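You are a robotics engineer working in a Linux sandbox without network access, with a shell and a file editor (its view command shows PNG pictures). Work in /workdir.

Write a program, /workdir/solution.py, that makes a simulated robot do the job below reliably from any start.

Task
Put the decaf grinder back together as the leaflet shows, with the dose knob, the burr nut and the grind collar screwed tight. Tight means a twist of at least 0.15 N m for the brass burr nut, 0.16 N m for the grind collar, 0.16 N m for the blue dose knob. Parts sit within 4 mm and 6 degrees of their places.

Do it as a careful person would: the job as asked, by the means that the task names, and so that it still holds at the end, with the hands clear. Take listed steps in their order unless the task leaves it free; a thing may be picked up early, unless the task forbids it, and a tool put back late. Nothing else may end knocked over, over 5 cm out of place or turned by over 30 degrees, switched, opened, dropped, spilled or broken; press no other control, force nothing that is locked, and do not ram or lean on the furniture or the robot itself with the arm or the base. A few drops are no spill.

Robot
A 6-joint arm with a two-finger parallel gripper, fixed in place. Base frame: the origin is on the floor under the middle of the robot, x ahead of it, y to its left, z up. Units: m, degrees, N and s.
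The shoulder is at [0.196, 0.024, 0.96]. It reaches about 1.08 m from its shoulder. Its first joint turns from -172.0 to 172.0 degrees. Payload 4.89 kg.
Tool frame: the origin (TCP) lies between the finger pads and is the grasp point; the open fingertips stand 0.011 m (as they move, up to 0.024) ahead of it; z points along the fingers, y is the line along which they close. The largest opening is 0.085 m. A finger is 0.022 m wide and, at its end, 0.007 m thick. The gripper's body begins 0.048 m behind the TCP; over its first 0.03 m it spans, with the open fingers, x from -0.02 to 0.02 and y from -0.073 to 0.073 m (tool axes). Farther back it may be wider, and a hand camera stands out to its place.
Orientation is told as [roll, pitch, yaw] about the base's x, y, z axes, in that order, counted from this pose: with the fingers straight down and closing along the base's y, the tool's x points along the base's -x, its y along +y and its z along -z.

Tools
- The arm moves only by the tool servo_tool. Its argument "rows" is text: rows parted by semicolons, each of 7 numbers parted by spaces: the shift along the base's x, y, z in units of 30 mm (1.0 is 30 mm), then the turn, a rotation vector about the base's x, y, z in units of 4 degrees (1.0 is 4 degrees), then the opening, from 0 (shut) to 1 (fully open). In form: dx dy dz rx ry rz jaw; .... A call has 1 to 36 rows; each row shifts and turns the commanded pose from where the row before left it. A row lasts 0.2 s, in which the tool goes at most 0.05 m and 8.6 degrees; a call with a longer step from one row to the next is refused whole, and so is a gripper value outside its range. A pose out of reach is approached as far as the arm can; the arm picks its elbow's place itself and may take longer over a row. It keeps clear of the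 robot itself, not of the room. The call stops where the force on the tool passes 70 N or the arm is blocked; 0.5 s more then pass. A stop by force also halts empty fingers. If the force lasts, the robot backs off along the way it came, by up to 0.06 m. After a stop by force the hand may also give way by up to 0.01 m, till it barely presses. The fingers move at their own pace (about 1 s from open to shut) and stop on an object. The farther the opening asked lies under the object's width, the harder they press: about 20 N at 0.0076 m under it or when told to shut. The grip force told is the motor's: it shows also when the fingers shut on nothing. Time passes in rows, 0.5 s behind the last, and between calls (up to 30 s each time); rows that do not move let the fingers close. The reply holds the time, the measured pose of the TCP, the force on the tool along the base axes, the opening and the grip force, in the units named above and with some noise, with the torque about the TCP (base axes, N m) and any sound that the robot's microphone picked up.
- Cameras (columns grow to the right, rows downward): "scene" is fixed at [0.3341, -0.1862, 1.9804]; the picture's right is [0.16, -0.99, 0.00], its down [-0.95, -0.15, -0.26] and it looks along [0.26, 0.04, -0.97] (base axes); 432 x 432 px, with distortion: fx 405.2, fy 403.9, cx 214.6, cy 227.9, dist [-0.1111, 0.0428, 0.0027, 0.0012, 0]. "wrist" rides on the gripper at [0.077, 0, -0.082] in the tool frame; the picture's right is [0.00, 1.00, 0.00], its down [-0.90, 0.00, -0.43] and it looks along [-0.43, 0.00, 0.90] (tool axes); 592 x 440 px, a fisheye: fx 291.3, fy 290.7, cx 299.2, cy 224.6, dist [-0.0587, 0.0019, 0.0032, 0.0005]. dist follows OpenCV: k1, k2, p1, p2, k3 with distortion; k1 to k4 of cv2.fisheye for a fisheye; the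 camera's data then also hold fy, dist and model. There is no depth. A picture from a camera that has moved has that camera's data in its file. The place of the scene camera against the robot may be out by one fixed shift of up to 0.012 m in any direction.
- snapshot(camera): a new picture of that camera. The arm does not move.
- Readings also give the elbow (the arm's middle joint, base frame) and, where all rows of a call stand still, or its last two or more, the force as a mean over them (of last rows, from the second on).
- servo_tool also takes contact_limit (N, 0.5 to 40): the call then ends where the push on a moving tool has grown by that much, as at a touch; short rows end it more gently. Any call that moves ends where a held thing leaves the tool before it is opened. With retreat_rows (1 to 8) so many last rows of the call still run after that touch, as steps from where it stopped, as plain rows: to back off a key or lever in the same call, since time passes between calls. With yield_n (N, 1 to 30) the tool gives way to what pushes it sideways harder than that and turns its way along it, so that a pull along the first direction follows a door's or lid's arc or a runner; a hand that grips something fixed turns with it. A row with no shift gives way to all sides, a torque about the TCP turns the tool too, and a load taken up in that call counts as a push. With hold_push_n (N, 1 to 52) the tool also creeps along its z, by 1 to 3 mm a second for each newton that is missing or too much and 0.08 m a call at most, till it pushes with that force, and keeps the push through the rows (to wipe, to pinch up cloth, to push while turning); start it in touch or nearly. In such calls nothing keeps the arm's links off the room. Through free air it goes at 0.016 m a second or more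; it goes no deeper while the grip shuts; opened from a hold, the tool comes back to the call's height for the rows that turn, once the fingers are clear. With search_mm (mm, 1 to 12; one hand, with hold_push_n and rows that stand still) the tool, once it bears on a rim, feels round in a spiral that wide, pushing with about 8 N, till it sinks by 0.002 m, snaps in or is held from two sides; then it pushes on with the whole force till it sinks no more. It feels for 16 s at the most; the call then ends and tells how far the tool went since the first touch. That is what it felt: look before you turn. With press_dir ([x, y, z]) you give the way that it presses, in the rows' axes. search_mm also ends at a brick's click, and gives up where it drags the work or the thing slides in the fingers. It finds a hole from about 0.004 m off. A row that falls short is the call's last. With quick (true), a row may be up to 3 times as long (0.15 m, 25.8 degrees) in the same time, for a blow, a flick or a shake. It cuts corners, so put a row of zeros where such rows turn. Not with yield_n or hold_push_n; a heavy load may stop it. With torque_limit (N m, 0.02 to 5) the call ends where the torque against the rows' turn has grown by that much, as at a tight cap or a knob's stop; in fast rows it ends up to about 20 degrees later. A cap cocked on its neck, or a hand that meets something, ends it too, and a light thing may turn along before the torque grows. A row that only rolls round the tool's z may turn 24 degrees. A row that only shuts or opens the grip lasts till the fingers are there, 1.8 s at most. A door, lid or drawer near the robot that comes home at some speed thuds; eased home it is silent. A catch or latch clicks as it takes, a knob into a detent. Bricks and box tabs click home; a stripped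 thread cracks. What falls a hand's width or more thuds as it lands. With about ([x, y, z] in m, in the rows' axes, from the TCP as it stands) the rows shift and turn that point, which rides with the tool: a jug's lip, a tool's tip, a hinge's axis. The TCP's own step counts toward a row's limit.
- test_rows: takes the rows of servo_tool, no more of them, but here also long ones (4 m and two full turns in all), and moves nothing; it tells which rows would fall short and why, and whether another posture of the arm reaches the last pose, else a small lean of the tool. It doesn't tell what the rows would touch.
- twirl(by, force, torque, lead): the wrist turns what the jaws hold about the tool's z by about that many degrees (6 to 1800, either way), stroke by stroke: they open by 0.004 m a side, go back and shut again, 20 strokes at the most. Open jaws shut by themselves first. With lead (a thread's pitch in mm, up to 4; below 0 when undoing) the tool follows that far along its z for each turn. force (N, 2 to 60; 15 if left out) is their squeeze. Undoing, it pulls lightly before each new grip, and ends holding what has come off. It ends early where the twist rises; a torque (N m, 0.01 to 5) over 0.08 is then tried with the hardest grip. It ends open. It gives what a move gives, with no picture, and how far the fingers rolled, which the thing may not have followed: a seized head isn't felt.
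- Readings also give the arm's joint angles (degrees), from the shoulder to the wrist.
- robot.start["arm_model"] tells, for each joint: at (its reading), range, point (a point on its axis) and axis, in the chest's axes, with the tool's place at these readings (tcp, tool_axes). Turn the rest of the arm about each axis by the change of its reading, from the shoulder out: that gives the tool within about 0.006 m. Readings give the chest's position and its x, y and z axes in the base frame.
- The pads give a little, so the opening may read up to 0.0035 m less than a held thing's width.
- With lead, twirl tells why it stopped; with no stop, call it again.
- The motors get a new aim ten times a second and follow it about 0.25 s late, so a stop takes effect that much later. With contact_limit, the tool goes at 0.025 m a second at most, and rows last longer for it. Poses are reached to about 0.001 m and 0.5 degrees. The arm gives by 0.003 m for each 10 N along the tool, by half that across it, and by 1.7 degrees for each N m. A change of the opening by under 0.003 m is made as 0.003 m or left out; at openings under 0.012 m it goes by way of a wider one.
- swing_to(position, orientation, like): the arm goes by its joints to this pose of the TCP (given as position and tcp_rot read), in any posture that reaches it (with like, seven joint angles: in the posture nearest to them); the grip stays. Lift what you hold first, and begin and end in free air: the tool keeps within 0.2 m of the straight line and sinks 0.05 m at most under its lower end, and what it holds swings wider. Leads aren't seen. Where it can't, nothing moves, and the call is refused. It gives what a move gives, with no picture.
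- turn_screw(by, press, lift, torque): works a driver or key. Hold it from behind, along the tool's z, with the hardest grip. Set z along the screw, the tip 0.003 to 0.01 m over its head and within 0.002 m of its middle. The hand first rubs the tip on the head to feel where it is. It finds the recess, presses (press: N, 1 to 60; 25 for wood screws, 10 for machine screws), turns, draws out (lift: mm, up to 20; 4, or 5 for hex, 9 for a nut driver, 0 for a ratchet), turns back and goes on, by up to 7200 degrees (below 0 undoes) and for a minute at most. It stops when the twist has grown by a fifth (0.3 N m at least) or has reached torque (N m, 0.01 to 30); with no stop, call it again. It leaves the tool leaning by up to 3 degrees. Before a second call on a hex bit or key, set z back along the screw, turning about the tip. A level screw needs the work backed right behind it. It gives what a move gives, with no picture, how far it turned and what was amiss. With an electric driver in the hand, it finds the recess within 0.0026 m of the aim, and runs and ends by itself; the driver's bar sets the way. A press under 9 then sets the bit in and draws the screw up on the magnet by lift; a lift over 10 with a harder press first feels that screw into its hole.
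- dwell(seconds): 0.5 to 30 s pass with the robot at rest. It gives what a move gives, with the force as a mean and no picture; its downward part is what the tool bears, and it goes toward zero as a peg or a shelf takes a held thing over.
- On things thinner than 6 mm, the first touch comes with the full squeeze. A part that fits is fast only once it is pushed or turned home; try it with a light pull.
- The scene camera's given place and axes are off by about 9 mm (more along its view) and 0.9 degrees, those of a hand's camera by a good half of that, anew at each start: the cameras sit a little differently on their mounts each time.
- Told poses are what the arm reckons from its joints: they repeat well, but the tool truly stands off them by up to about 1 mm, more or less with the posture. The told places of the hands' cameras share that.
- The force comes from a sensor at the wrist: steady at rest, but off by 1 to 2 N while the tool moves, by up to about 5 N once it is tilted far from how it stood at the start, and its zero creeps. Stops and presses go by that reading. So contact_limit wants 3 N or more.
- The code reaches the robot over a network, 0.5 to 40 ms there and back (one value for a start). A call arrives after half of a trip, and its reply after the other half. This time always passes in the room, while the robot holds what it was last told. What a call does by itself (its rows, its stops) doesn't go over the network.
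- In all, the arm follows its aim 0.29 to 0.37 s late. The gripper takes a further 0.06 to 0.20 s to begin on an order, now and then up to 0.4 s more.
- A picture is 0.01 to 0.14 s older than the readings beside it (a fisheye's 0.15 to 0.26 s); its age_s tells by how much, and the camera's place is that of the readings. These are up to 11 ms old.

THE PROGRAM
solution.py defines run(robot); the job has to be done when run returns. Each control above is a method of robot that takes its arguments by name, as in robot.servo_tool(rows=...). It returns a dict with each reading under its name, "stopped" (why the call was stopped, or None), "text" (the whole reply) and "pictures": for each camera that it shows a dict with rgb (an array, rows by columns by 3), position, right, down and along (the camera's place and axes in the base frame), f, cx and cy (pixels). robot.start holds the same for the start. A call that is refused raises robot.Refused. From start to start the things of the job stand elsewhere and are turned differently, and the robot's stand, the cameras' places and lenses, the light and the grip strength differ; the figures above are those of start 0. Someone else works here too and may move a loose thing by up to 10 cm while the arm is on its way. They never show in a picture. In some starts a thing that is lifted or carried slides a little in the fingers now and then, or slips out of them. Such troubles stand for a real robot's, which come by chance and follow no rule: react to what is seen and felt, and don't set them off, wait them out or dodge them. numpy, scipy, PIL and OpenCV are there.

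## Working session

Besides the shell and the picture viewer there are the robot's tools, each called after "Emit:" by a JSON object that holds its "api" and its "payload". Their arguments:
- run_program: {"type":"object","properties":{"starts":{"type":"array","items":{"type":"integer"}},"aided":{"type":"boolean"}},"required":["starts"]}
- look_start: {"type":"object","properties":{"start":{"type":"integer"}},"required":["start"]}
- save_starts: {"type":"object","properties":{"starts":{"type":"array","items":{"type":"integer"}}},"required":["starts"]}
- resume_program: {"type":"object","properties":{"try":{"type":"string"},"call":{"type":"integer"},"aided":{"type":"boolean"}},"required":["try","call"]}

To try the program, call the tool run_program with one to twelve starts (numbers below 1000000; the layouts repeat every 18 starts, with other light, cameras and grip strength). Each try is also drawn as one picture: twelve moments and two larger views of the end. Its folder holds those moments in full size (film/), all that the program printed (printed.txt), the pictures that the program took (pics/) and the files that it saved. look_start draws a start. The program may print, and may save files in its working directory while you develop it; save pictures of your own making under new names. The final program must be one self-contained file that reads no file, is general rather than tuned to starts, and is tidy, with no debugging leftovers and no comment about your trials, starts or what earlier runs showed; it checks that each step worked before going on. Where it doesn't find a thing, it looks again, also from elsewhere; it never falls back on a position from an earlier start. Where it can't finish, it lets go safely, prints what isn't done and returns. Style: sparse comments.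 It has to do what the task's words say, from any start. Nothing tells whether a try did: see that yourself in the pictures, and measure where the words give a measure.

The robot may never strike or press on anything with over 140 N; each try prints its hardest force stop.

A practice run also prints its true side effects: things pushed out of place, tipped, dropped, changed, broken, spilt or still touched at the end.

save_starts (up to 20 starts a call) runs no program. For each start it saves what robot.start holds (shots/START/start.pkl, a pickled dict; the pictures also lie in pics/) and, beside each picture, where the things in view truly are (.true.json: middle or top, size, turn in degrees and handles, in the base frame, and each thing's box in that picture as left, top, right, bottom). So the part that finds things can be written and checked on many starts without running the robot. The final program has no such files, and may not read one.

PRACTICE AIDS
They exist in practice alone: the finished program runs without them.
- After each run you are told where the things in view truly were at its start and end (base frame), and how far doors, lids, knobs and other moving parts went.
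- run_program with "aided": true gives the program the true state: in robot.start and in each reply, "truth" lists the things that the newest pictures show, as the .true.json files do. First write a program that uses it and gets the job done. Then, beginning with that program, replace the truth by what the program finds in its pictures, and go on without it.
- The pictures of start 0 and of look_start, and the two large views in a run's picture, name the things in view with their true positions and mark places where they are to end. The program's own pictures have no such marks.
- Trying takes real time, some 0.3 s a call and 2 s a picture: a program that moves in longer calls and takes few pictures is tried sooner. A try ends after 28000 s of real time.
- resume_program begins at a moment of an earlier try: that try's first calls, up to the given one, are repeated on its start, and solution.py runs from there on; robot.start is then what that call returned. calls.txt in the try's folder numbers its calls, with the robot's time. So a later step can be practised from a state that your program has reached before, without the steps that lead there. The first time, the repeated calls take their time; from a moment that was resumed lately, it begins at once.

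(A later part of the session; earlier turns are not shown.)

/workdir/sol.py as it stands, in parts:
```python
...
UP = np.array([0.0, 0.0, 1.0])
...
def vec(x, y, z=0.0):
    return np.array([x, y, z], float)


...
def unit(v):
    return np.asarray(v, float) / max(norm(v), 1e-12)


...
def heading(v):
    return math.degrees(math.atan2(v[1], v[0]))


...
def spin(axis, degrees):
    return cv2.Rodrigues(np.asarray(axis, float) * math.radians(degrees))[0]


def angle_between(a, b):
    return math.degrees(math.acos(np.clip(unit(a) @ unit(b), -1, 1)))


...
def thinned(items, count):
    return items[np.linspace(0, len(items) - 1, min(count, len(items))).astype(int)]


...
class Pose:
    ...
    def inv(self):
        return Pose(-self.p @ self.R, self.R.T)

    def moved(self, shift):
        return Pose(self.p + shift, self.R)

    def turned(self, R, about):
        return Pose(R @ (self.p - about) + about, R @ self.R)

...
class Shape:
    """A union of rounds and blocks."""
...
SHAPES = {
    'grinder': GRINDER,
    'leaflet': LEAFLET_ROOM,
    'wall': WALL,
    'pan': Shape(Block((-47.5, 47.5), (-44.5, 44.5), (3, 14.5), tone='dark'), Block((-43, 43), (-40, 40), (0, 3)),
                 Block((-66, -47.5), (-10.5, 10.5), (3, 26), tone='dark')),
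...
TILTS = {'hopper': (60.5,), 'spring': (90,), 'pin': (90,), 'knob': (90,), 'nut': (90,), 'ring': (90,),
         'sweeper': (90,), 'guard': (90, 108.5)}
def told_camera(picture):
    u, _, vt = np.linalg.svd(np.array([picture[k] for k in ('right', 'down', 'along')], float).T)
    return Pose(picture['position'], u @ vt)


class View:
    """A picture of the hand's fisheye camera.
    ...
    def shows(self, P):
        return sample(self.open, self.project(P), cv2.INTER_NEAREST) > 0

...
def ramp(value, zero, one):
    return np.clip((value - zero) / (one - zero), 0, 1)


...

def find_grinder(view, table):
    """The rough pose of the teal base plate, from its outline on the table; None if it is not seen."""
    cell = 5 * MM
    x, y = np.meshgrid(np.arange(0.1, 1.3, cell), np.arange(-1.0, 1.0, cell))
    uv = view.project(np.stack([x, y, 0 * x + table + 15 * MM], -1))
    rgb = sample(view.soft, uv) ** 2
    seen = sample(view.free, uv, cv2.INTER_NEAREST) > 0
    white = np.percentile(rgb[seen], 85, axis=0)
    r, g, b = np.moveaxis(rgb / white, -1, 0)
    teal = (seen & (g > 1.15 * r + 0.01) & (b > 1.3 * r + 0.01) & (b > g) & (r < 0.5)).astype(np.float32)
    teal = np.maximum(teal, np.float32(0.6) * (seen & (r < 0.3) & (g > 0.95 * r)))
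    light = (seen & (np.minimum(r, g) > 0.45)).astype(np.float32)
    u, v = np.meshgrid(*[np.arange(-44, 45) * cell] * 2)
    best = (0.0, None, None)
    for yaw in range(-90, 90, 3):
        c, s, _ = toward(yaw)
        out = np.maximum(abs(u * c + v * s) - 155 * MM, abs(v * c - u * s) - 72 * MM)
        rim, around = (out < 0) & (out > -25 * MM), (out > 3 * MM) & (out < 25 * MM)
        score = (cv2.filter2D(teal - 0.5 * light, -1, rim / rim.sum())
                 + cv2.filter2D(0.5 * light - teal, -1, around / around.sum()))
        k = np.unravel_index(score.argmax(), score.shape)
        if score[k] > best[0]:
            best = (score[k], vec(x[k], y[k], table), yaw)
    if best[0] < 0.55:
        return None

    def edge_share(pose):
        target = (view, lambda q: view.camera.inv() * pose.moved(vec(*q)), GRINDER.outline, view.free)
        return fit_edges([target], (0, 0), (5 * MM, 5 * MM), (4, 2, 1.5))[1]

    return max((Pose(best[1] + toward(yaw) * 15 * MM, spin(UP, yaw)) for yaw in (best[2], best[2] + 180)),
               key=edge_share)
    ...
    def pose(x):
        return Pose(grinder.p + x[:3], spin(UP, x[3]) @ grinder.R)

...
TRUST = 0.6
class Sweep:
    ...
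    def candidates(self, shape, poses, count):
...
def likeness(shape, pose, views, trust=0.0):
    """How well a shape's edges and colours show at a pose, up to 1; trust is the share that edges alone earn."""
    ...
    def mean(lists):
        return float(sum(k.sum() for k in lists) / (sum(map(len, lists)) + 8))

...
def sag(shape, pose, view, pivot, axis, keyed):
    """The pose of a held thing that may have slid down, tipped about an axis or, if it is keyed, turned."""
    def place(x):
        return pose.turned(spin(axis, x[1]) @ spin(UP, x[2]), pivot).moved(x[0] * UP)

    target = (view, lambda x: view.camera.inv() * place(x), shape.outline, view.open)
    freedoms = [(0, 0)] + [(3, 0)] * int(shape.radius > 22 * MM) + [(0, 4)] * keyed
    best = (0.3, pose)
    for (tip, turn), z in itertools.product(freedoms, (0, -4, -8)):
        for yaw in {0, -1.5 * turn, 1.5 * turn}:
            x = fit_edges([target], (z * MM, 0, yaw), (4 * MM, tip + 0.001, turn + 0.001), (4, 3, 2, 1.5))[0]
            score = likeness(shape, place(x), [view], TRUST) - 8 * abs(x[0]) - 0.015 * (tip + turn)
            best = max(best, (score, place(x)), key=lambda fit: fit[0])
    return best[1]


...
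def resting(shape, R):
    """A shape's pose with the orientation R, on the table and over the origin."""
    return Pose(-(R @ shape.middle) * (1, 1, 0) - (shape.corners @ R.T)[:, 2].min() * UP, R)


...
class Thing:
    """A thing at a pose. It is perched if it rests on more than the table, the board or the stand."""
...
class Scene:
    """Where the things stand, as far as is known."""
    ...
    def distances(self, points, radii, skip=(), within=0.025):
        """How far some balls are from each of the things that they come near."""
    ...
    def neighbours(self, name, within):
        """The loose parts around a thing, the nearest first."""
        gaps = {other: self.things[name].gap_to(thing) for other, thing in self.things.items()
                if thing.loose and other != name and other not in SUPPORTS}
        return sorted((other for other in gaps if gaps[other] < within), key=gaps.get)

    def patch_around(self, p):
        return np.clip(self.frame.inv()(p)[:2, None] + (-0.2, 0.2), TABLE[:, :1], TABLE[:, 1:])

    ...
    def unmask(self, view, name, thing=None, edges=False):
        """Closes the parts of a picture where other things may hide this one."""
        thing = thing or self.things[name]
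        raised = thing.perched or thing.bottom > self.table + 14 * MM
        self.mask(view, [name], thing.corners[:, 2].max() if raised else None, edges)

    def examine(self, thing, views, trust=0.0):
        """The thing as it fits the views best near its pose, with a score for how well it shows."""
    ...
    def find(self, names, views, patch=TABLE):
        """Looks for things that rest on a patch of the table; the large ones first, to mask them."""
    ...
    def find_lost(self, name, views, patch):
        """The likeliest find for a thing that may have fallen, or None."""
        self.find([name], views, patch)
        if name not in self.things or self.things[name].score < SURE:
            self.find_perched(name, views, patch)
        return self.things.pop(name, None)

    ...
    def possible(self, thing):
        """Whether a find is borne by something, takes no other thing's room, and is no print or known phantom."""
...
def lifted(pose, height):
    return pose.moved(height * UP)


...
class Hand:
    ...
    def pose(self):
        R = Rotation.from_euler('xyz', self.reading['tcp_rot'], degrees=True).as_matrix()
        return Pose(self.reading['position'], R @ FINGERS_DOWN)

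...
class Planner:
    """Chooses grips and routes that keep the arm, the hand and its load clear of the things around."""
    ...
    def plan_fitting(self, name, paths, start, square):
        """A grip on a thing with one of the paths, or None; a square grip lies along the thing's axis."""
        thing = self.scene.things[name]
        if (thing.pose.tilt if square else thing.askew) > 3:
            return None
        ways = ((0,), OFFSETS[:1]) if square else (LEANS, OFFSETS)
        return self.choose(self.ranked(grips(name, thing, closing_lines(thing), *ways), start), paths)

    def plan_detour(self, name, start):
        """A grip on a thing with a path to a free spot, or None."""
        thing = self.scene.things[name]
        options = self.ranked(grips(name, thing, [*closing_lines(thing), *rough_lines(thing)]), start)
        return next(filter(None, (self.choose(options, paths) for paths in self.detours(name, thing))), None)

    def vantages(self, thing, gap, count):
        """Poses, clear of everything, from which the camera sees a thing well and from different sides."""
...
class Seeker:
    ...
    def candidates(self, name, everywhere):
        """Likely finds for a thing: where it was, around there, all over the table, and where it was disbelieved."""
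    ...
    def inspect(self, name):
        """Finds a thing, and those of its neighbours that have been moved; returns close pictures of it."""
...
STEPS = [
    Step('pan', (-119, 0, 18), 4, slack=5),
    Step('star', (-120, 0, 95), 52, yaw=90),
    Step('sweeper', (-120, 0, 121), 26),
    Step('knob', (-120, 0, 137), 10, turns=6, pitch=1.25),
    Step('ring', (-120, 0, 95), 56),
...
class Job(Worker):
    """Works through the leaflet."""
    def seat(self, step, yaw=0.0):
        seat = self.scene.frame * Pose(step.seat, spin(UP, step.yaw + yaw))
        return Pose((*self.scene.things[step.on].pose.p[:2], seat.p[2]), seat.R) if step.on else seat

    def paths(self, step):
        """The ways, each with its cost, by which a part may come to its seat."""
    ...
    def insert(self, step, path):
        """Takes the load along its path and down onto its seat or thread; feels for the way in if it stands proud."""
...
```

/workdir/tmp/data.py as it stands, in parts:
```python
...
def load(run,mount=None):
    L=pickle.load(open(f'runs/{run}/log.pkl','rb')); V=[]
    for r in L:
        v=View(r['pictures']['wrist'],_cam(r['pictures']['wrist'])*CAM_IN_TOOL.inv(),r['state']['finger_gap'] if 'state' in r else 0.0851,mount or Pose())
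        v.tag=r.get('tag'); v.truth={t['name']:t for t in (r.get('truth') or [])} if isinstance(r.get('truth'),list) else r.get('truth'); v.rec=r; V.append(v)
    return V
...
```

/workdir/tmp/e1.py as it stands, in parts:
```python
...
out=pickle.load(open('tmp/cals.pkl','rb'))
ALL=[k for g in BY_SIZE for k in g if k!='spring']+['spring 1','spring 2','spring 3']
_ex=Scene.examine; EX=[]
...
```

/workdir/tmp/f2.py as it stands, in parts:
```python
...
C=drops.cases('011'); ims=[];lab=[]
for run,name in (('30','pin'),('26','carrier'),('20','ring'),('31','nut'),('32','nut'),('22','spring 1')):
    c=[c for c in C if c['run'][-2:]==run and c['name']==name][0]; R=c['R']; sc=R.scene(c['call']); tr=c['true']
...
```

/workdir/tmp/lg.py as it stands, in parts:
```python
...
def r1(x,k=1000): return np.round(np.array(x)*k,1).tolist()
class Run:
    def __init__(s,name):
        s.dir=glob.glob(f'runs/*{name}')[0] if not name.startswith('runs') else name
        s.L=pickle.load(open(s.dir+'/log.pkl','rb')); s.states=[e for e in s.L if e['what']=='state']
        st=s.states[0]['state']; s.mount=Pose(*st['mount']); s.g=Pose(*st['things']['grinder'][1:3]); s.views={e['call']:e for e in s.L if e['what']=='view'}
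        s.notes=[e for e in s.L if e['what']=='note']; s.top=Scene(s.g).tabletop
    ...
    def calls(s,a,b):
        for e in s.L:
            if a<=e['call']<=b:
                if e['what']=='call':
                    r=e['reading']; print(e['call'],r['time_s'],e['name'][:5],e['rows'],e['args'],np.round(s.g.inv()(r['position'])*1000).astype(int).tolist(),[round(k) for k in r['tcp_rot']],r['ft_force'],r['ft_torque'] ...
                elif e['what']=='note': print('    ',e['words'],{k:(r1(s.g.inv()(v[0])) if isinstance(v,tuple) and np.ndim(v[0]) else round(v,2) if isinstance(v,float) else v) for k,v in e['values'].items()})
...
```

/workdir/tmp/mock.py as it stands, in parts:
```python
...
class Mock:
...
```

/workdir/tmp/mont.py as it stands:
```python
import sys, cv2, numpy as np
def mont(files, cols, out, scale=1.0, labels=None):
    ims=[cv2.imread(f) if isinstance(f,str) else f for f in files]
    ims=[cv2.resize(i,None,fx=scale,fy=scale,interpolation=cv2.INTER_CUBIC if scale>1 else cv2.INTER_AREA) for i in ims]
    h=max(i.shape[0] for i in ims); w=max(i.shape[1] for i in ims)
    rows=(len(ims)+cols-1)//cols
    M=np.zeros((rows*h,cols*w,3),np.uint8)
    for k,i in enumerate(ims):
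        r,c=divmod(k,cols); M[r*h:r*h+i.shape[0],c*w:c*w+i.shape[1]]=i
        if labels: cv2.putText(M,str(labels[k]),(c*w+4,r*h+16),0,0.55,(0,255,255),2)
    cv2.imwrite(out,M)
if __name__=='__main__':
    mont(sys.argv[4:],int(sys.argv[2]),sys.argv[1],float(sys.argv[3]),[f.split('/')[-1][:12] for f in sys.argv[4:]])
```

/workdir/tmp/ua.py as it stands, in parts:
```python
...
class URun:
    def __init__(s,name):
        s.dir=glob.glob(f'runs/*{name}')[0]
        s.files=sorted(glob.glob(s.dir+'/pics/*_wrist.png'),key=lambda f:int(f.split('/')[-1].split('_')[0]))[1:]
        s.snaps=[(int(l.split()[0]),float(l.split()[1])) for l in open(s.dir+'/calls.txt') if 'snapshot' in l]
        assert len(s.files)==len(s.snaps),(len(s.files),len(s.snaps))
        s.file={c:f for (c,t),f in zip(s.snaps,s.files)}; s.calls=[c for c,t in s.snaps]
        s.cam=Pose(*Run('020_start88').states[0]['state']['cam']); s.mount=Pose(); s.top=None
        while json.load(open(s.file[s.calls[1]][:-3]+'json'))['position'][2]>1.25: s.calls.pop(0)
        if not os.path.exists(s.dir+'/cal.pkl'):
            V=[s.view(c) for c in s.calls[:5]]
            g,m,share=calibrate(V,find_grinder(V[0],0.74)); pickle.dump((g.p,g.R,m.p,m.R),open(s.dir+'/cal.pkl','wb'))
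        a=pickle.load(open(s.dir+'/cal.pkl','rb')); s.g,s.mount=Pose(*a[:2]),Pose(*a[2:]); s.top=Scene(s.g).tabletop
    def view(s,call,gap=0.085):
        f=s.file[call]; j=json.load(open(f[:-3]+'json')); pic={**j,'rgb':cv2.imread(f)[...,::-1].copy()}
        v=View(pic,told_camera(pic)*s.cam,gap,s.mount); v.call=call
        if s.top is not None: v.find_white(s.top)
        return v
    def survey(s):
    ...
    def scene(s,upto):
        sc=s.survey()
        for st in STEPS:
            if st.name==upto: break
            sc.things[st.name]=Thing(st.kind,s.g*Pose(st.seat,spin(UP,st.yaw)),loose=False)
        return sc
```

```bash
cd /workdir && nproc && cat > tmp/g4.py <<'E'
# synthetic: small parts that rolled against the grinder / lie on it -> plan chain
import sys,time,random; sys.path.insert(0,'tmp')
from mock import *
def plan(sc,name):
    job=Job.__new__(Job); job.scene=sc; pl=Planner(sc); step=[s for s in STEPS if s.name==name][0]; o=''
    for k in range(5):
        t=sc.things[name]; start=pl.vantages(t,0.03,1)[-1]
        def d(g): return f"(l{angle_between(g.tool.axis,-UP):.0f} s{math.degrees(math.asin(abs(g.tool.R[2,1]))):.0f} w{g.load.hold.width*1000:.0f} c{g.cost:.0f}+{g.strain:.0f})"
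        c=pl.plan_fitting(name,job.paths(step),start,bool(step.turns))
        if c: return o+'direct'+d(c[0])
        c=pl.plan_detour(name,start)
        if not c:
            c=hasattr(pl,'plan_nudge') and pl.plan_nudge(name,start)
            if not c: return o+f'NONE nb {sc.neighbours(name,0.07)}'
            G=sc.frame.inv()
            o+=f'nudge(ax{np.round(G.R@c.tool.axis,1)} y{np.round(G.R@c.tool.R[:,1],1)} by{np.round(G.R@c.shift*1000)[:2]} {"drag" if c.press else "push"} c{c.cost:.0f}) '; sc.things[name]=Thing(t.kind,t.pose.moved(c.shift*(0.5 if c.press and t.pose.tilt>20 else 0.9))); continue
        T=Thing(t.kind,c[1][-1]); o+=f'to{T.pose.tilt:.0f}+{(T.bottom-sc.table)*1000:.0f}'+d(c[0])+' '; sc.things[name]=Thing(t.kind,lifted(T.pose,sc.table-T.bottom))
        return o
    return o+'LOOP'
def case(kind,mode,i):
    random.seed(f'{kind}{mode}{i}')
    run=random.choice(list(res)); m=Mock(run,0); sc=m.sc; job=Job.__new__(Job); job.scene=sc
    for s in STEPS:
        if s.kind==kind: break
        sc.things[s.name]=Thing(s.kind,job.seat(s),False)
    name=s.name; old=sc.things.pop(name); sh=SHAPES[kind]; tilt=random.choice(TILTS.get(kind,(0,))*2+(0,)*(kind!='pin'))
    def room(t): P=t.pose(sh.skin)+0.001*UP; return min(sc.distances(P,np.zeros(len(P)),['leaflet']).values(),default=1)
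    for k in range(9999):
        way=Pose(R=spin(UP,random.gauss(0,25)+random.choice((0,180)) if mode=='edge' and random.random()<0.6 else random.uniform(0,360)))*resting(sh,spin((0,1,0),tilt))
        side=random.choice((1,1,-1)); x=random.uniform(-0.16,0.08)
        if mode=='edge':
            y=0.074+random.choice((0.0002,random.uniform(0,0.01)))-(way(sh.corners)[:,1]*side).min(); t=Thing(kind,sc.frame*Pose((x,side*y,0))*way)
        else:
            y=random.uniform(0.03,0.072); z=0.0325 if -0.165<x<-0.073 and y<0.043 else 0.018
            t=Thing(kind,sc.frame*Pose((x,side*y,z))*way)
        if room(t)>0.0001: break
    sc.things[name]=t; return sc,name,t,run
if __name__=='__main__':
  for kind in sys.argv[1].split(','):
    for mode in sys.argv[2].split(','):
      for i in range(int(sys.argv[3])):
        sc,name,t,run=case(kind,mode,i); t0=time.time()
        try: r=plan(sc,name)
        except Trouble as e: r=str(e)
        G=sc.frame.inv()
        print(i,kind,mode,np.round(G(t.centre)*1000).astype(int),round(t.pose.tilt),round(heading(G.R@t.pose.axis)),r,f'{time.time()-t0:.0f}s',flush=True)
E
(timeout 560 python3 tmp/g4.py spring,nut edge,plate 14 > tmp/o0.txt &  timeout 560 python3 tmp/g4.py pin,knob edge,plate 14 > tmp/o1.txt; wait); cat tmp/o0.txt tmp/o1.txt
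```

```text
2
0 spring edge [67 90  6] 90 96 to90+0(l15 s0 w16 c45+7)  8s
1 spring edge [-69  83   6] 90 -6 NONE nb ['carrier'] 8s
2 spring edge [-151   92    6] 90 143 to90+0(l22 s0 w19 c41+9)  7s
3 spring edge [-4 80  8] 0 0 NONE nb ['pin'] 10s
4 spring edge [-154   85    8] 0 0 direct(l15 s0 w11 c10+16) 6s
5 spring edge [-24 -91   6] 90 89 direct(l52 s0 w11 c16+1) 2s
6 spring edge [ 57 -83   6] 90 13 NONE nb [] 7s
7 spring edge [77 80  8] 0 0 direct(l0 s0 w11 c8+9) 5s
8 spring edge [-110  -83    6] 90 -30 NONE nb ['pin'] 8s
9 spring edge [-44 -80   8] 0 0 NONE nb [] 10s
10 spring edge [ 9 87  6] 90 -131 NONE nb ['spring 3', 'carrier', 'pin'] 8s
11 spring edge [-17 -87   6] 90 179 to90+0(l52 s0 w16 c44+7)  6s
12 spring edge [-94  89   6] 90 173 to90+0(l22 s0 w17 c41+5)  7s
13 spring edge [-155   91    6] 90 -14 to90+0(l22 s0 w18 c41+9)  7s
0 spring plate [-112   58   24] 90 -25 to90+0(l52 s0 w19 c44+9)  8s
1 spring plate [-139   61   24] 90 82 direct(l60 s0 w11 c18+4) 3s
2 spring plate [ -9 -66  24] 90 -5 to90+3(l60 s0 w18 c51+6)  6s
3 spring plate [-93  62  24] 90 42 to90+0(l45 s0 w19 c44+8)  9s
4 spring plate [ 39 -53  24] 90 -105 NONE nb [] 6s
5 spring plate [-67  60  24] 90 8 to90+0(l45 s0 w19 c43+7)  8s
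6 spring plate [-60  33  24] 90 -81 NONE nb [] 8s
7 spring plate [-83  41  38] 90 81 NONE nb [] 9s
8 spring plate [-159   39   40] 0 0 NONE nb [] 12s
9 spring plate [ 30 -57  24] 90 53 NONE nb [] 6s
10 spring plate [-46  50  26] 0 0 NONE nb [] 12s
11 spring plate [-112   40   40] 0 0 NONE nb [] 11s
12 spring plate [-14 -67  26] 0 0 direct(l60 s0 w11 c22+4) 4s
13 spring plate [-63  54  24] 90 102 direct(l60 s0 w11 c24+11) 1s
0 nut edge [-133   88    6] 0 0 to0+0(l45 s0 w20 c12+7)  5s
1 nut edge [-37 -86  10] 90 34 to90+0(l22 s0 w21 c47+4)  11s
2 nut edge [-30  84   6] 0 0 NONE nb ['carrier'] 7s
3 nut edge [ 53 -86  10] 90 -26 NONE nb ['hopper'] 10s
4 nut edge [79 86 10] 90 -66 to90+0(l15 s15 w20 c27+13)  13s
5 nut edge [-136   92   10] 90 53 to0+3(l45 s0 w20 c22+10)  4s
6 nut edge [-139   84    6] 0 0 to0+0(l52 s0 w20 c18+7)  6s
7 nut edge [55 92 10] 90 173 to90+0(l15 s0 w15 c42+6)  11s
8 nut edge [47 86 10] 90 -37 to90+0(l15 s0 w23 c46+6)  10s
9 nut edge [-152   86    6] 0 0 to0+0(l45 s0 w20 c12+7)  5s
10 nut edge [-60  94  10] 90 27 to90+0(l21 s15 w20 c30+14)  12s
11 nut edge [-86 -86  10] 90 -133 to90+0(l30 s0 w22 c47+2)  15s
12 nut edge [-58  86  10] 90 -160 to90+0(l15 s0 w18 c44+3)  14s
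13 nut edge [-73  87  10] 90 20 to90+0(l15 s0 w18 c44+2)  14s
0 nut plate [-27 -64  24] 0 0 to0+0(l52 s0 w20 c18+5)  5s
1 nut plate [-79  72  28] 90 -166 to90+0(l15 s15 w20 c26+13)  17s
2 nut plate [69 70 28] 90 -175 to0+3(l30 s0 w20 c26+19)  5s
3 nut plate [-98 -57  28] 90 -9 to90+0(l52 s0 w15 c48+6)  12s
4 nut plate [ 19 -65  28] 90 167 to90+0(l52 s0 w20 c50+3)  10s
5 nut plate [-37  57  24] 0 0 to0+0(l60 s0 w20 c24+5)  5s
6 nut plate [-160   31   39] 0 0 NONE nb [] 7s
7 nut plate [-122   69   24] 0 0 to0+0(l30 s0 w20 c9+7)  6s
8 nut plate [-107  -61   24] 0 0 to0+0(l52 s0 w20 c13+6)  6s
9 nut plate [-157   67   28] 90 -138 to0+6(l54 s15 w20 c20+1)  4s
10 nut plate [-41 -60  24] 0 0 to0+0(l52 s0 w20 c18+5)  5s
11 nut plate [-101  -63   28] 90 -40 NONE nb ['hopper'] 13s
12 nut plate [-80  65  28] 90 -51 to0+3(l45 s0 w20 c18+11)  5s
13 nut plate [27 71 28] 90 71 to0+3(l30 s0 w20 c20+2)  4s
0 pin edge [-96  83   7] 90 -7 NONE nb [] 4s
1 pin edge [-141  -94    7] 90 -127 direct(l52 s0 w14 c12+1) 1s
2 pin edge [39 84  7] 90 162 NONE nb [] 5s
3 pin edge [-68  90   7] 90 -154 NONE nb [] 5s
4 pin edge [-41  93   7] 90 -161 NONE nb [] 5s
5 pin edge [-70  98   7] 90 58 direct(l45 s0 w14 c12+0) 1s
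6 pin edge [-15 -85   7] 90 168 NONE nb [] 5s
7 pin edge [48 91  7] 90 40 direct(l22 s0 w14 c19+10) 1s
8 pin edge [-59  93   7] 90 161 direct(l45 s0 w14 c23+7) 1s
9 pin edge [-54  90   7] 90 4 NONE nb [] 4s
10 pin edge [-36  89   7] 90 145 direct(l22 s0 w14 c16+5) 1s
11 pin edge [48 98  7] 90 35 to90+0(l45 s0 w24 c47+1)  4s
12 pin edge [-25  81   7] 90 178 NONE nb [] 4s
13 pin edge [40 84  7] 90 -171 NONE nb [] 4s
0 pin plate [ 39 -63  25] 90 55 NONE nb ['hopper'] 5s
1 pin plate [51 69 25] 90 -101 NONE nb [] 7s
2 pin plate [-95  40  39] 90 -9 NONE nb [] 5s
3 pin plate [-44 -65  25] 90 -15 NONE nb [] 4s
4 pin plate [66 58 25] 90 36 direct(l22 s0 w14 c19+14) 1s
5 pin plate [53 72 25] 90 49 to90+0(l45 s0 w24 c44+1)  4s
6 pin plate [-78 -30  39] 90 131 NONE nb [] 6s
7 pin plate [-85  66  25] 90 59 direct(l60 s0 w14 c12+3) 2s
8 pin plate [69 57 25] 90 144 to90+0(l52 s0 w24 c49+4)  5s
9 pin plate [-71 -71  25] 90 0 to90+0(l52 s0 w26 c49+11)  6s
10 pin plate [-27 -65  25] 90 -49 to90+0(l45 s0 w25 c45+5)  5s
11 pin plate [-88  69  25] 90 114 direct(l45 s0 w14 c16+1) 1s
12 pin plate [79 70 25] 90 -5 direct(l30 s0 w14 c15+18) 1s
13 pin plate [-71  66  25] 90 57 direct(l45 s0 w14 c16+3) 1s
0 knob edge [-133   94   12] 90 -177 to90+0(l15 s0 w14 c41+5)  14s
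1 knob edge [-12 -95  12] 90 21 to90+0(l21 s15 w25 c16+5)  14s
2 knob edge [ 41 -87  12] 90 45 NONE nb ['hopper'] 11s
3 knob edge [-122   86    6] 0 0 to0+0(l15 s0 w25 c11+11)  5s
4 knob edge [-18  86   6] 0 0 to0+0(l52 s0 w25 c18+4)  5s
5 knob edge [-10 -87  12] 90 -139 to90+0(l26 s15 w25 c17+7)  13s
6 knob edge [-39  88  12] 90 20 to90+0(l22 s0 w20 c46+7)  13s
7 knob edge [ 47 -92   6] 0 0 NONE nb ['hopper'] 6s
8 knob edge [-105   86    6] 0 0 to0+0(l45 s0 w25 c12+10)  5s
9 knob edge [-34  92   6] 0 0 to0+0(l22 s0 w25 c9+2)  3s
10 knob edge [-97  87  12] 90 -171 to90+0(l15 s0 w16 c44+2)  14s
11 knob edge [-70 -95   6] 0 0 to0+0(l15 s0 w25 c4+3)  2s
12 knob edge [ 79 -86   6] 0 0 to0+0(l0 s0 w25 c9+7)  3s
13 knob edge [ 58 -87  12] 90 45 NONE nb [] 12s
0 knob plate [-145   41   39] 0 0 to0+0(l15 s0 w25 c11+10)  5s
1 knob plate [78 68 30] 90 -148 to90+0(l21 s15 w25 c19+11)  10s
2 knob plate [76 69 24] 0 0 to0+0(l15 s0 w25 c6+1)  2s
3 knob plate [ 73 -54  24] 0 0 to0+0(l52 s0 w25 c18+11)  5s
4 knob plate [-139  -67   24] 0 0 to0+0(l15 s0 w25 c4+5)  2s
5 knob plate [-93  32  39] 0 0 NONE nb [] 7s
6 knob plate [-159  -38   39] 0 0 to0+0(l15 s0 w25 c12+2)  5s
7 knob plate [-129  -38   39] 0 0 NONE nb [] 7s
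8 knob plate [-119   59   30] 90 -48 to0+3(l61 s15 w25 c24+11)  5s
9 knob plate [73 69 30] 90 142 to90+0(l21 s15 w25 c20+10)  14s
10 knob plate [-85  34  39] 0 0 NONE nb ['carrier'] 6s
11 knob plate [ 42 -58  30] 90 -28 NONE nb [] 10s
12 knob plate [40 71 30] 90 -71 to0+3(l30 s0 w25 c20+3)  3s
13 knob plate [-113   71   24] 0 0 to0+0(l15 s0 w25 c5+4)  3s
```

```bash
cd /workdir
cat > tmp/u7.py <<'E'
from ua import *
import sol,inspect
src=inspect.getsource(sol.find_grinder).split("    if best[0] < 0.55")[0]+"    return best\n"
exec(src.replace('def find_grinder','def fg'),sol.__dict__)
cam=Pose(*Run('020_start88').states[0]['state']['cam']); out=[]
for d in sorted(glob.glob('runs/01[0-8]_*')+glob.glob('runs/02*')):
    for f in sorted(glob.glob(d+'/pics/00[1-4]_wrist.png')):
        j=json.load(open(f[:-3]+'json'))
        if j['position'][2]<1.25: continue
        pic={**j,'rgb':cv2.imread(f)[...,::-1].copy()}; v=View(pic,told_camera(pic)*cam,0.085,Pose())
        b=sol.fg(v,0.74); out.append((round(float(b[0]),2),f[5:17],f[-13:-10],r1(b[1])[:2],b[2]))
for o in sorted(out)[:16]: print(o)
print(len(out),np.median([o[0] for o in out]))
E
python3 tmp/u7.py
```

```text
(0.45, '021_start108', '002', [705.0, -100.0], 0)
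(0.5, '020_start95/', '002', [695.0, -105.0], 0)
(0.57, '021_start104', '002', [510.0, -360.0], -45)
(0.6, '021_start102', '002', [630.0, -350.0], -45)
(0.61, '020_start90/', '002', [700.0, -100.0], 0)
(0.7, '021_start106', '002', [850.0, -50.0], 0)
(0.72, '021_start107', '002', [760.0, -10.0], 0)
(0.73, '021_start100', '002', [750.0, 5.0], 0)
(0.74, '021_start103', '002', [795.0, -5.0], 0)
(0.75, '020_start93/', '002', [755.0, -55.0], 0)
(0.77, '020_start96/', '002', [655.0, -50.0], 0)
(0.8, '020_start88/', '002', [855.0, -45.0], 0)
(0.8, '020_start94/', '002', [800.0, -50.0], 0)
(0.81, '020_start89/', '002', [755.0, 0.0], 0)
(0.81, '020_start91/', '002', [515.0, -495.0], -45)
(0.82, '021_start101', '002', [745.0, 55.0], 0)
23 0.8
```

```bash
cd /workdir && cat > tmp/u8.py <<'E'
from ua import *
r=URun('021_start108'); sc=r.survey(); G=r.g.inv()
for n in ('spring 1','spring 2','spring 3'): sc.things.pop(n)
def propose(self, kind, sweep, poses, count, perched):
    for rough, pose in sweep.candidates(SHAPES[kind], poses, count):
        thing = self.examine(Thing(kind, pose, perched=perched), sweep.views)
        shown = max(view.shows(thinned(thing.corners, 100)).mean() for view in sweep.views); m=thing.score
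        thing.score = (thing.score * rough - 0.08 if kind == 'spring' else thing.score) * ramp(shown, 0.1, 0.6)
        if thing.score>0.15: print('  ',r1(thing.centre),round(thing.pose.tilt),'rough %.2f match %.2f shown %.2f -> %.2f'%(rough,m,shown,thing.score),perched,self.possible(thing))
        yield thing
    print()
Scene.propose=propose
V=[r.view(c) for c in r.calls[1:13]]
sc.find(['spring 1','spring 2','spring 3'],V)
print('---- later')
sc=r.scene('spring 3'); sc.things.pop('spring 3')
V=[r.view(c,0.019) for c in (286,288,290)]
t=sc.find_lost('spring 3',V,sc.patch_around(vec(.905,.185,.75)))
print('---- whole')
sc.things['carrier'].pose=Pose((0.54,0.34,sc.table))
V=[r.view(c,0.049) for c in range(365,386,2)]
sc.find(['spring 3'],V)
E
python3 tmp/u8.py
```

```text
   [905.5, 88.6, 744.4] 90 rough 0.69 match 0.42 shown 1.00 -> 0.21 False True
   [904.6, 190.2, 746.8] 0 rough 0.69 match 0.37 shown 1.00 -> 0.17 False True
   [886.5, 139.0, 746.8] 0 rough 0.67 match 0.43 shown 1.00 -> 0.21 False True
   [497.5, -156.5, 746.8] 0 rough 0.66 match 0.95 shown 1.00 -> 0.55 False True
   [955.3, 144.4, 744.4] 90 rough 0.64 match 0.36 shown 1.00 -> 0.15 False True

   [905.5, 88.6, 744.4] 90 rough 0.69 match 0.42 shown 1.00 -> 0.21 False True
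   [904.6, 190.2, 746.8] 0 rough 0.69 match 0.37 shown 1.00 -> 0.17 False True
   [886.5, 139.0, 746.8] 0 rough 0.67 match 0.43 shown 1.00 -> 0.21 False True
   [955.3, 144.4, 744.4] 90 rough 0.64 match 0.36 shown 1.00 -> 0.15 False True
   [876.7, 266.4, 744.4] 90 rough 0.61 match 0.49 shown 1.00 -> 0.22 False True
   [904.8, 108.2, 744.4] 90 rough 0.61 match 0.41 shown 1.00 -> 0.17 False True
   [875.0, 189.3, 744.4] 90 rough 0.61 match 0.49 shown 1.00 -> 0.22 False True
   [515.0, 294.2, 746.8] 0 rough 0.55 match 0.94 shown 1.00 -> 0.44 False True

---- later
   [886.3, 129.8, 744.4] 90 rough 0.77 match 0.49 shown 1.00 -> 0.30 False True
   [885.9, 130.6, 744.4] 90 rough 0.76 match 0.49 shown 1.00 -> 0.29 False True
   [893.8, 182.2, 744.4] 90 rough 0.75 match 0.50 shown 1.00 -> 0.30 False True
   [901.2, 47.0, 744.4] 90 rough 0.72 match 0.55 shown 1.00 -> 0.32 False True
   [873.4, 339.8, 744.4] 90 rough 0.71 match 0.44 shown 1.00 -> 0.24 False True
   [926.6, 312.1, 746.8] 0 rough 0.70 match 0.35 shown 1.00 -> 0.16 False True

   [886.3, 129.8, 744.4] 90 rough 0.77 match 0.49 shown 1.00 -> 0.30 False True
   [885.9, 130.6, 744.4] 90 rough 0.76 match 0.49 shown 1.00 -> 0.29 False True
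   [893.8, 182.2, 744.4] 90 rough 0.75 match 0.50 shown 1.00 -> 0.30 False True
   [901.2, 47.0, 744.4] 90 rough 0.72 match 0.55 shown 1.00 -> 0.32 False True
   [873.4, 339.8, 744.4] 90 rough 0.71 match 0.44 shown 1.00 -> 0.24 False True
   [926.6, 312.1, 746.8] 0 rough 0.70 match 0.35 shown 1.00 -> 0.16 False True
   [894.0, 77.7, 744.4] 90 rough 0.69 match 0.39 shown 1.00 -> 0.19 False True
   [876.9, 264.7, 744.4] 90 rough 0.68 match 0.37 shown 1.00 -> 0.17 False True
   [870.2, 267.1, 744.4] 90 rough 0.68 match 0.50 shown 1.00 -> 0.26 False True
   [927.1, 234.7, 744.4] 90 rough 0.67 match 0.37 shown 1.00 -> 0.17 False True

   [813.8, 93.2, 750.4] 90 rough 0.79 match 0.61 shown 1.00 -> 0.40 True True
   [886.2, 130.2, 744.4] 90 rough 0.75 match 0.49 shown 1.00 -> 0.29 True True
   [893.9, 182.4, 744.4] 90 rough 0.74 match 0.50 shown 1.00 -> 0.29 True True
   [802.1, 13.5, 746.8] 0 rough 0.72 match 0.81 shown 1.00 -> 0.51 True False
   [746.2, 69.4, 750.4] 90 rough 0.70 match 0.67 shown 1.00 -> 0.39 True True



   [813.8, 95.8, 766.4] 90 rough 0.84 match 0.66 shown 1.00 -> 0.47 True True
   [777.2, 68.2, 774.4] 90 rough 0.70 match 0.47 shown 1.00 -> 0.25 True True

   [778.1, 74.5, 794.4] 90 rough 0.70 match 0.49 shown 1.00 -> 0.27 True True
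   [802.6, 71.2, 794.4] 90 rough 0.68 match 0.45 shown 1.00 -> 0.23 True True

   [813.7, 95.6, 764.4] 90 rough 0.82 match 0.66 shown 1.00 -> 0.46 True True

   [748.7, 74.4, 768.4] 90 rough 0.79 match 0.80 shown 1.00 -> 0.55 True True

   [801.9, 19.1, 764.8] 0 rough 0.73 match 0.73 shown 1.00 -> 0.45 True True

---- whole
   [890.7, 138.3, 744.4] 90 rough 0.72 match 0.39 shown 1.00 -> 0.20 False True
   [897.4, 189.2, 746.8] 0 rough 0.67 match 0.34 shown 1.00 -> 0.15 False True
   [875.3, 269.0, 744.4] 90 rough 0.66 match 0.51 shown 1.00 -> 0.25 False True
   [905.2, 82.6, 744.4] 90 rough 0.65 match 0.37 shown 1.00 -> 0.16 False True
   [874.1, 189.3, 744.4] 90 rough 0.64 match 0.47 shown 1.00 -> 0.22 False True
   [1028.5, 47.2, 744.4] 90 rough 0.61 match 0.41 shown 1.00 -> 0.17 False True

   [890.7, 138.3, 744.4] 90 rough 0.72 match 0.39 shown 1.00 -> 0.20 False True
   [897.4, 189.2, 746.8] 0 rough 0.67 match 0.34 shown 1.00 -> 0.15 False True
   [875.3, 269.0, 744.4] 90 rough 0.66 match 0.51 shown 1.00 -> 0.25 False True
   [905.2, 82.6, 744.4] 90 rough 0.65 match 0.37 shown 1.00 -> 0.16 False True
   [874.1, 189.3, 744.4] 90 rough 0.64 match 0.47 shown 1.00 -> 0.22 False True
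   [1028.5, 47.2, 744.4] 90 rough 0.61 match 0.41 shown 1.00 -> 0.17 False True
   [576.4, 86.2, 744.4] 90 rough 0.60 match 0.87 shown 1.00 -> 0.44 False True
   [965.7, 263.3, 744.4] 90 rough 0.59 match 0.41 shown 1.00 -> 0.16 False True
```

```bash
cd /workdir && cat > tmp/u7.py <<'E'
from ua import *
import sol,inspect
src=inspect.getsource(sol.find_grinder).split("    if best[0] < 0.55")[0]+"    far=np.hypot(x-best[1][0],y-best[1][1])>0.06\n    return best+(float(np.max(ALL,0)[far].max()),teal,light)\n"
src=src.replace("    best = (0.0, None, None)","    best = (0.0, None, None); ALL=[]").replace("        k = np.unravel","        ALL.append(score); k = np.unravel")
exec(src.replace('def find_grinder','def fg'),sol.__dict__)
cam=Pose(*Run('020_start88').states[0]['state']['cam']); out=[]
for d in sorted(glob.glob('runs/01[0-8]_*')+glob.glob('runs/02*')):
    for f in sorted(glob.glob(d+'/pics/*_wrist.png'),key=lambda f:int(f.split('/')[-1].split('_')[0]))[1:3]:
        j=json.load(open(f[:-3]+'json'))
        if j['position'][2]<1.25: continue
        pic={**j,'rgb':cv2.imread(f)[...,::-1].copy()}; v=View(pic,told_camera(pic)*cam,0.085,Pose())
        b=sol.fg(v,0.74); out.append((round(float(b[0]),2),round(b[3],2),f[5:17],f[-13:-10],r1(b[1])[:2],b[2]))
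for o in sorted(out)[:12]: print(o)
print(len(out),np.median([o[0] for o in out]),max(o[1] for o in out),min(o[0]-o[1] for o in out)); print([o for o in out if '108' in o[2] or '95' in o[2]])
E
python3 tmp/u7.py; ls runs/018_start74/pics | head -8
```

```text
(0.45, 0.43, '021_start108', '002', [705.0, -100.0], 0)
(0.5, 0.41, '020_start95/', '002', [695.0, -105.0], 0)
(0.57, 0.41, '021_start104', '002', [510.0, -360.0], -45)
(0.6, 0.39, '021_start102', '002', [630.0, -350.0], -45)
(0.61, 0.47, '020_start90/', '002', [700.0, -100.0], 0)
(0.7, 0.57, '021_start106', '002', [850.0, -50.0], 0)
(0.72, 0.48, '021_start107', '002', [760.0, -10.0], 0)
(0.73, 0.48, '021_start100', '002', [750.0, 5.0], 0)
(0.74, 0.55, '021_start103', '002', [795.0, -5.0], 0)
(0.75, 0.54, '020_start93/', '002', [755.0, -55.0], 0)
(0.77, 0.5, '020_start96/', '002', [655.0, -50.0], 0)
(0.8, 0.65, '020_start94/', '002', [800.0, -50.0], 0)
24 0.8 0.75 0.020000000000000018
[(0.5, 0.41, '020_start95/', '002', [695.0, -105.0], 0), (0.93, 0.5, '020_start95/', '005', [695.0, -105.0], 0), (0.45, 0.43, '021_start108', '002', [705.0, -100.0], 0), (0.94, 0.48, '021_start108', '004', [705.0, -110.0], 0)]ls: cannot access 'runs/018_start74/pics': No such file or directory
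```

```bash
cd /workdir && ls -d runs/*/pics | tr '\n' ' '; cat tmp/ed.py; cat tmp/drops.py | head -30; ls -t tmp/*.py | head -30; grep -ln "cases011" tmp/*.py
```

```text
runs/002_start1/pics runs/019_start83/pics runs/020_start88/pics runs/020_start89/pics runs/020_start90/pics runs/020_start91/pics runs/020_start92/pics runs/020_start93/pics runs/020_start94/pics runs/020_start95/pics runs/020_start96/pics runs/020_start97/pics runs/020_start98/pics runs/020_start99/pics runs/021_start100/pics runs/021_start101/pics runs/021_start102/pics runs/021_start103/pics runs/021_start104/pics runs/021_start105/pics runs/021_start106/pics runs/021_start107/pics runs/021_start108/pics runs/021_start109/pics def sub(path, *pairs):
    s=open(path).read()
    for a,b in zip(pairs[::2],pairs[1::2]):
        assert s.count(a)>=1,(path,a[:60])
        s=s.replace(a,b)
    open(path,'w').write(s)
def cut(path,a,b,new):
    s=open(path).read(); i=s.index(a); j=s.index(b,i) if b else len(s)
    open(path,'w').write(s[:i]+new+s[j:])
import sys; sys.path.insert(0,'tmp')
from n1 import *
def cases(*runs):
    out=[]
    for d in sorted(sum([glob.glob(f'runs/{n}_start*') for n in runs],[])):
        R=Run(d)
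        for i,e in enumerate(R.L):
            if e['what']=='note' and e['words'][0]=='dropped':
                name=e['words'][1]; end=next((j for j in range(i,len(R.L)) if R.L[j]['what']=='state'),len(R.L))
                seg=R.L[i:end]; stop=next((j for j,k in enumerate(seg) if k['what']=='call' and k['args'].get('contact_limit')),len(seg))
                views=[k for k in seg[:stop] if k['what']=='view']; at=Pose(*e['values']['pose'])
                before=[t for k in R.L[:i] if k['what']=='view' for t in k['truth'] or [] if t['name']==FULL[kind_of(name)]]
                ts=[t for k in views for t in k['truth'] or [] if t['name']==FULL[kind_of(name)]]
                if kind_of(name)=='spring': ts=[t for t in ts if all(norm(np.array(t['centre'])-b['centre'])>0.003 for b in before)]
                out.append(dict(R=R,run=d[5:],name=name,call=e['call'],t=e['values']['t'],at=at,true=ts[0] if ts else None,views=[k['call'] for k in views],failed=any(k['what']=='note' and k['words'][0]=='failed' for k in seg)))
    return out
if __name__=='__main__':
    C=cases(*sys.argv[1:]); order=[s.kind for s in STEPS]
    for c in sorted(C,key=lambda c:order.index(kind_of(c['name']))):
        g=c['R'].g.inv(); t=c['true']; f=lambda p:' '.join(f'{v:4.0f}' for v in g(p)*1000)
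        print(f"{c['run'][-2:]} {c['name']:10s} c{c['call']:4d} t{c['t']:4.1f} |{f(c['at'].p)} ->",f"{f(np.array(t['centre']))} tilt {t.get('tilt',0):3d}" if t else '?','FAIL' if c['failed'] else '')
tmp/u7.py
tmp/u8.py
tmp/g4.py
tmp/u6.py
tmp/u5.py
tmp/u4.py
tmp/u3.py
tmp/u2.py
tmp/ua.py
tmp/u1.py
tmp/mem.py
tmp/g3.py
tmp/mv.py
tmp/lw2.py
tmp/tr.py
tmp/lw.py
tmp/mock.py
tmp/lg.py
tmp/sc.py
tmp/gs.py
tmp/tw.py
tmp/t9.py
tmp/g2.py
tmp/g1.py
tmp/e2.py
tmp/f3.py
tmp/f2.py
tmp/f1.py
tmp/s6.py
tmp/s5.py
tmp/n5.py
```

```bash
cd /workdir && cat tmp/f1.py; echo ------; cat tmp/e3.py; echo -----; cat tmp/e4.py; echo ----; sed -n 1,60p tmp/n1.py
```

```text
import sys,time; sys.path.insert(0,'tmp')
from n1 import *
import drops
C=drops.cases('011')
ALLF=[]
_admit=Scene.admit
def admit(self,names,found):
    ALLF[:]=found; _admit(self,names,found)
Scene.admit=admit
def err(t,tr): return norm(t.centre-tr['centre'])*1000, t.pose.tilt-(min(tr.get('tilt',0),180-tr.get('tilt',0)) if t.kind in REVERSIBLE else tr.get('tilt',0))
def f(t,tr): return 'none' if t is None else f"{t.score:.2f}{'P' if t.perched else ' '} e{err(t,tr)[0]:.0f}/{err(t,tr)[1]:.0f}"
part=int(sys.argv[1]); kinds=sys.argv[2].split(',') if len(sys.argv)>2 else None
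for i,c in enumerate(C):
    if i%2!=part and part<2 or not c['true'] or c['true']['centre'][2]<0.7 or kinds and kind_of(c['name']) not in kinds: continue
    R=c['R']; name=c['name']; tr=c['true']; sc=R.scene(c['call']); sc.things.pop(name,None)
    if not c['failed'] and not kinds and i%3: continue
    calls=[k for k in c['views'] if abs(R.g.inv()(R.views[k]['tool'][0])[2])>0.2 and abs(wrap(Pose(*R.views[k]['tool']).yaw-R.g.yaw-180))<2][:3]
    views=[R.view(k) for k in calls]
    if not views: continue
    xy=R.g.inv()(c['at'].p)[:2]; patch=np.clip(np.c_[xy-0.2,xy+0.2],TABLE[:,:1],TABLE[:,1:]); p=R.g.inv()(np.array(tr['centre']))
    if abs(p[:2]-xy).max()>0.19: continue
    t0=time.time(); sc.find([name],views,patch); a=sc.things.get(name)
    sc.find_perched(name,views,patch); b=sc.things.get(name)
    near=max([t for t in ALLF if err(t,tr)[0]<12],key=lambda t:t.score,default=None); far=max([t for t in ALLF if err(t,tr)[0]>=12 and sc.things.pop(name,1) and sc.possible(t)],key=lambda t:t.score,default=None)
    sc.things.pop(name,None)
    print(f"{c['run'][-2:]} {name:10s} c{c['call']:4d} {np.round(p*1000).astype(int)} t{tr.get('tilt',0)} | flat {f(a,tr)} | any {f(b,tr)} | true {f(near,tr)} {'' if near is None or sc.possible(near) else 'IMPOSSIBLE'} ghost {f(far,tr)} {np.round(R.g.inv()(far.centre)*1000).astype(int) if far else ''} {time.time()-t0:.0f}s",flush=True)
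------
exec(open('tmp/data.py').read())
res={**pickle.load(open('tmp/scenes161502.pkl','rb')),**pickle.load(open('tmp/scenes345789.pkl','rb'))}
for run in res:
    if sys.argv[1:] and not any(run.endswith('t'+a) for a in sys.argv[1:]): continue
    job=Job.__new__(Job); g=Pose(*res[run]['grinder'][1:]); sc=job.scene=Scene(g); pl=job.planner=Planner(sc)
    for n,(k,p,R) in res[run].items():
        if k not in('leaflet','grinder'): sc.things[n]=Thing(k,Pose(p,R if k in PERIODS or R[2,2]<0.9 else g.R))
    start=Pose((0.6,0,1.1),tool_axes(0)); o=''; T0=time.time()
    for step in STEPS:
        t0=time.time(); r=pl.choose(step.name,job.paths(step),start,bool(step.pitch)); t=sc.things[step.name]; dt=time.time()-t0
        if r is None:
            r2=next(filter(None,(pl.choose(step.name,p,start) for p in job.detours(step.name))),None)
            if r2:
                t.pose=r2[1][-1]; r=pl.choose(step.name,job.paths(step),start,bool(step.pitch)); dt=time.time()-t0
                o+=f' | {step.name}: DETOUR lean {angle_between(r2[0].axis,-UP):.0f} to {(g.inv()(t.pose.p)*1000).round()} tilt {t.pose.tilt:.0f}'
        if r is None: o+=f' | {step.name}: NONE {dt:.1f}s'; sc.things[step.name]=Thing(step.kind,job.goal(step),False); continue
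        grip,path=r; load=Thing(t.kind,grip.inv()*t.pose); end=path[-1]*load.pose.inv()
        del sc.things[step.name]
        try: w=pl.route(lifted(grip,0.025),path[0]*load.pose.inv(),HOLDS[t.kind].width,load)
        except Trouble: w=None
        a,b=angle_between(grip.axis,-UP),angle_between(end.axis,-UP)
        if a>16 or b>16 or dt>3 or w is None: o+=f' | {step.name}: lean {a:.0f}>{b:.0f} tw {Posture(grip).twist:.0f}>{Posture(end).twist:.0f} drop {(path[-1].p-job.goal(step).p)[2]*1000:.0f} {dt:.1f}s'+(' NOROUTE' if w is None else '')
        sc.things[step.name]=Thing(step.kind,job.goal(step),False); start=backed(end,0.05)
    print(run,round(time.time()-T0),o)
-----
exec(open('tmp/data.py').read())
res={**pickle.load(open('tmp/scenes161502.pkl','rb')),**pickle.load(open('tmp/scenes345789.pkl','rb'))}
def mk(run):
    job=Job.__new__(Job); g=Pose(*res[run]['grinder'][1:]); sc=job.scene=Scene(g); pl=job.planner=Planner(sc)
    for n,(k,p,R) in res[run].items():
        if k not in('leaflet','grinder'): sc.things[n]=Thing(k,Pose(p,R if k in PERIODS or R[2,2]<0.9 else g.R))
    return job,g,sc,pl
if __name__=='__main__':
  job,g,sc,pl=mk('008_start9'); t=sc.things['nut']; c,grip=list(grips(t,True))[3]
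  P,r=hand_balls(34); P=grip(P); d=sc.things['grinder'].distance(P)-r; k=d.argmin(); print(d[k],grip.inv()(P[k]),g.inv()(P[k]),r[k])
  job,g,sc,pl=mk('007_start15'); t=sc.things['pan']
  print({n:(g.inv()(t.pose.p)*1000).round()[:2].tolist() for n,t in sc.things.items() if norm(g.inv()(t.pose.p)-(-0.2,0,0))<0.22})
  for c,grip in sorted(grips(t),key=lambda a:a[0])[:22]:
    if pl.picking('pan',grip)<99:
        load=Thing('pan',grip.inv()*t.pose); print(c,load.pose.p.round(3))
        for cost,path in job.paths(STEPS[0]):
            T=[p*load.pose.inv() for p in path]
            print('   ',[({k:round(v*1000) for k,v in pl.gaps(x,0.022,['pan'],load if i<3 else None)[0].items() if v<0.003},Posture(x).sound) for i,x in enumerate(T)])
        break
----
import sys; sys.path.insert(0,'tmp')
from lg import *
def tr(R,call,kind):
    out=[]
    for t in R.true(call,kind):
        out.append((r1(R.g.inv()(np.array(t['centre']))),round(wrap(t['yaw']-R.g.yaw),1),t.get('tilt',0),r1(np.array(t['foot_top_z'])-0.74)))
    return out
def story(R,kind,words=None):
    for e in R.notes:
        w=e['words']
        if (kind_of(w[1]) if isinstance(w[1],str) else kind_of(w[1][0]))==kind and w[0]!='stray' and (not words or w[0] in words):
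            v=e['values']; s=''
            for k,x in v.items():
                if isinstance(x,tuple) and len(x)==2 and k!='tool':
                    P=R.g.inv()*Pose(*x); s+=f' {k} {r1(P.p)} yaw {P.yaw:.1f} tilt {P.tilt:.1f}'
                elif k=='height': s+=f' h {x*1000:.1f}'
                elif isinstance(x,float): s+=f' {k} {x:.2f}'
                elif k=='found': s+=str({n:(round(a,2),r1(R.g.inv()(b)),round(c)) for n,(a,b,c) in x.items()})
                elif k!='tool': s+=f' {k} {str(x)[:90]}'
            print(e['call'],w,s,tr(R,e['call'],kind) if e['call'] in R.views else '')
if __name__=='__main__':
    for n in sys.argv[2].split(','):
        print('==',n); story(Run(n),sys.argv[1],sys.argv[3].split(',') if len(sys.argv)>3 else None)
```

```bash
cd /workdir && mkdir -p keep && cp -rl runs/020_* runs/021_* keep/ && du -sh keep && sed -i "s#glob.glob(f'runs/\*{name}')\[0\] if not name.startswith('runs') else name#(glob.glob(f'keep/*{name}')+glob.glob(f'runs/*{name}'))[0] if '/' not in name else name#" tmp/lg.py && sed -i "s#glob.glob(f'runs/\*{name}')\[0\]#(glob.glob(f'keep/*{name}')+glob.glob(f'runs/*{name}'))[0]#" tmp/ua.py && cat > tmp/u9.py <<'E'
from ua import *
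r=URun('021_start108'); sc=r.scene('carrier'); sc.things.pop('carrier')
for cs in ((423,425,427),range(423,444,2)):
  V=[r.view(c,0.049) for c in cs]
  for n,t in sc.things.items():
    if t.loose:
        for v in V: sc.unmask(v,n)
        W=[v for v in V if v.shows(thinned(t.corners,100)).mean()>0.7 and unit(v.camera.p-t.centre)[2]>0.7]
        print(n,len(W),round(sc.examine(t,W,TRUST).score,2) if W else None,round(t.score,2))
r=URun('021_start100'); sc=r.scene('pin'); sc.things.pop('pin'); G=r.g.inv()
SH=Shape(SHAPES['pin'].solids[0],step=1)
V=[r.view(c,0.022) for c in (304,306,308)]
t=sc.find_lost('pin',V,sc.patch_around(vec(0.7,0.09,0.76))); sc.things['pin']=t
for cs in ((298,300,302),(304,306,308),(304,),(306,),(308,),(310,),(360,),(326,328,332)):
    V=[r.view(c,0.03) for c in cs]
    for v in V: sc.unmask(v,'pin')
    print(cs,[round(likeness(SH,t.pose.turned(spin(UP,a),t.pose(vec(0,0,0.0335))),V),2) for a in (0,180,183,186,90,270,240,300)])
E
python3 tmp/u9.py
```

```text
985M	keep
hopper lid 0 None 0.9
collar 2 0.8 0.82
hopper 0 None 0.75
board 3 -0.02 0.68
guard 0 None 0.81
pin 2 0.77 0.77
stand 0 None 0.77
hopper lid 3 0.9 0.9
collar 5 0.82 0.82
hopper 2 0.71 0.75
board 6 -0.03 0.68
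guard 3 0.81 0.81
pin 5 0.75 0.77
stand 4 0.78 0.77
(298, 300, 302) [0.17, 0.22, 0.25, 0.21, 0.05, -0.16, -0.14, -0.12]
(304, 306, 308) [0.0, 0.1, 0.24, 0.23, 0.0, -0.19, -0.17, -0.08]
(304,) [0.0, 0.05, 0.26, 0.2, 0.0, -0.22, -0.25, -0.07]
(306,) [0.0, 0.22, 0.2, 0.29, 0.0, -0.08, -0.08, -0.02]
(308,) [0.0, 0.01, 0.21, 0.15, 0.0, -0.23, -0.16, -0.14]
(310,) [0.05, 0.44, 0.56, 0.35, 0.0, -0.12, -0.22, 0.0]
(360,) [-0.02, 0.1, 0.07, 0.06, 0.0, -0.18, -0.01, -0.15]
(326, 328, 332) [0.08, 0.28, 0.24, 0.19, 0.0, -0.26, -0.18, -0.13]
```

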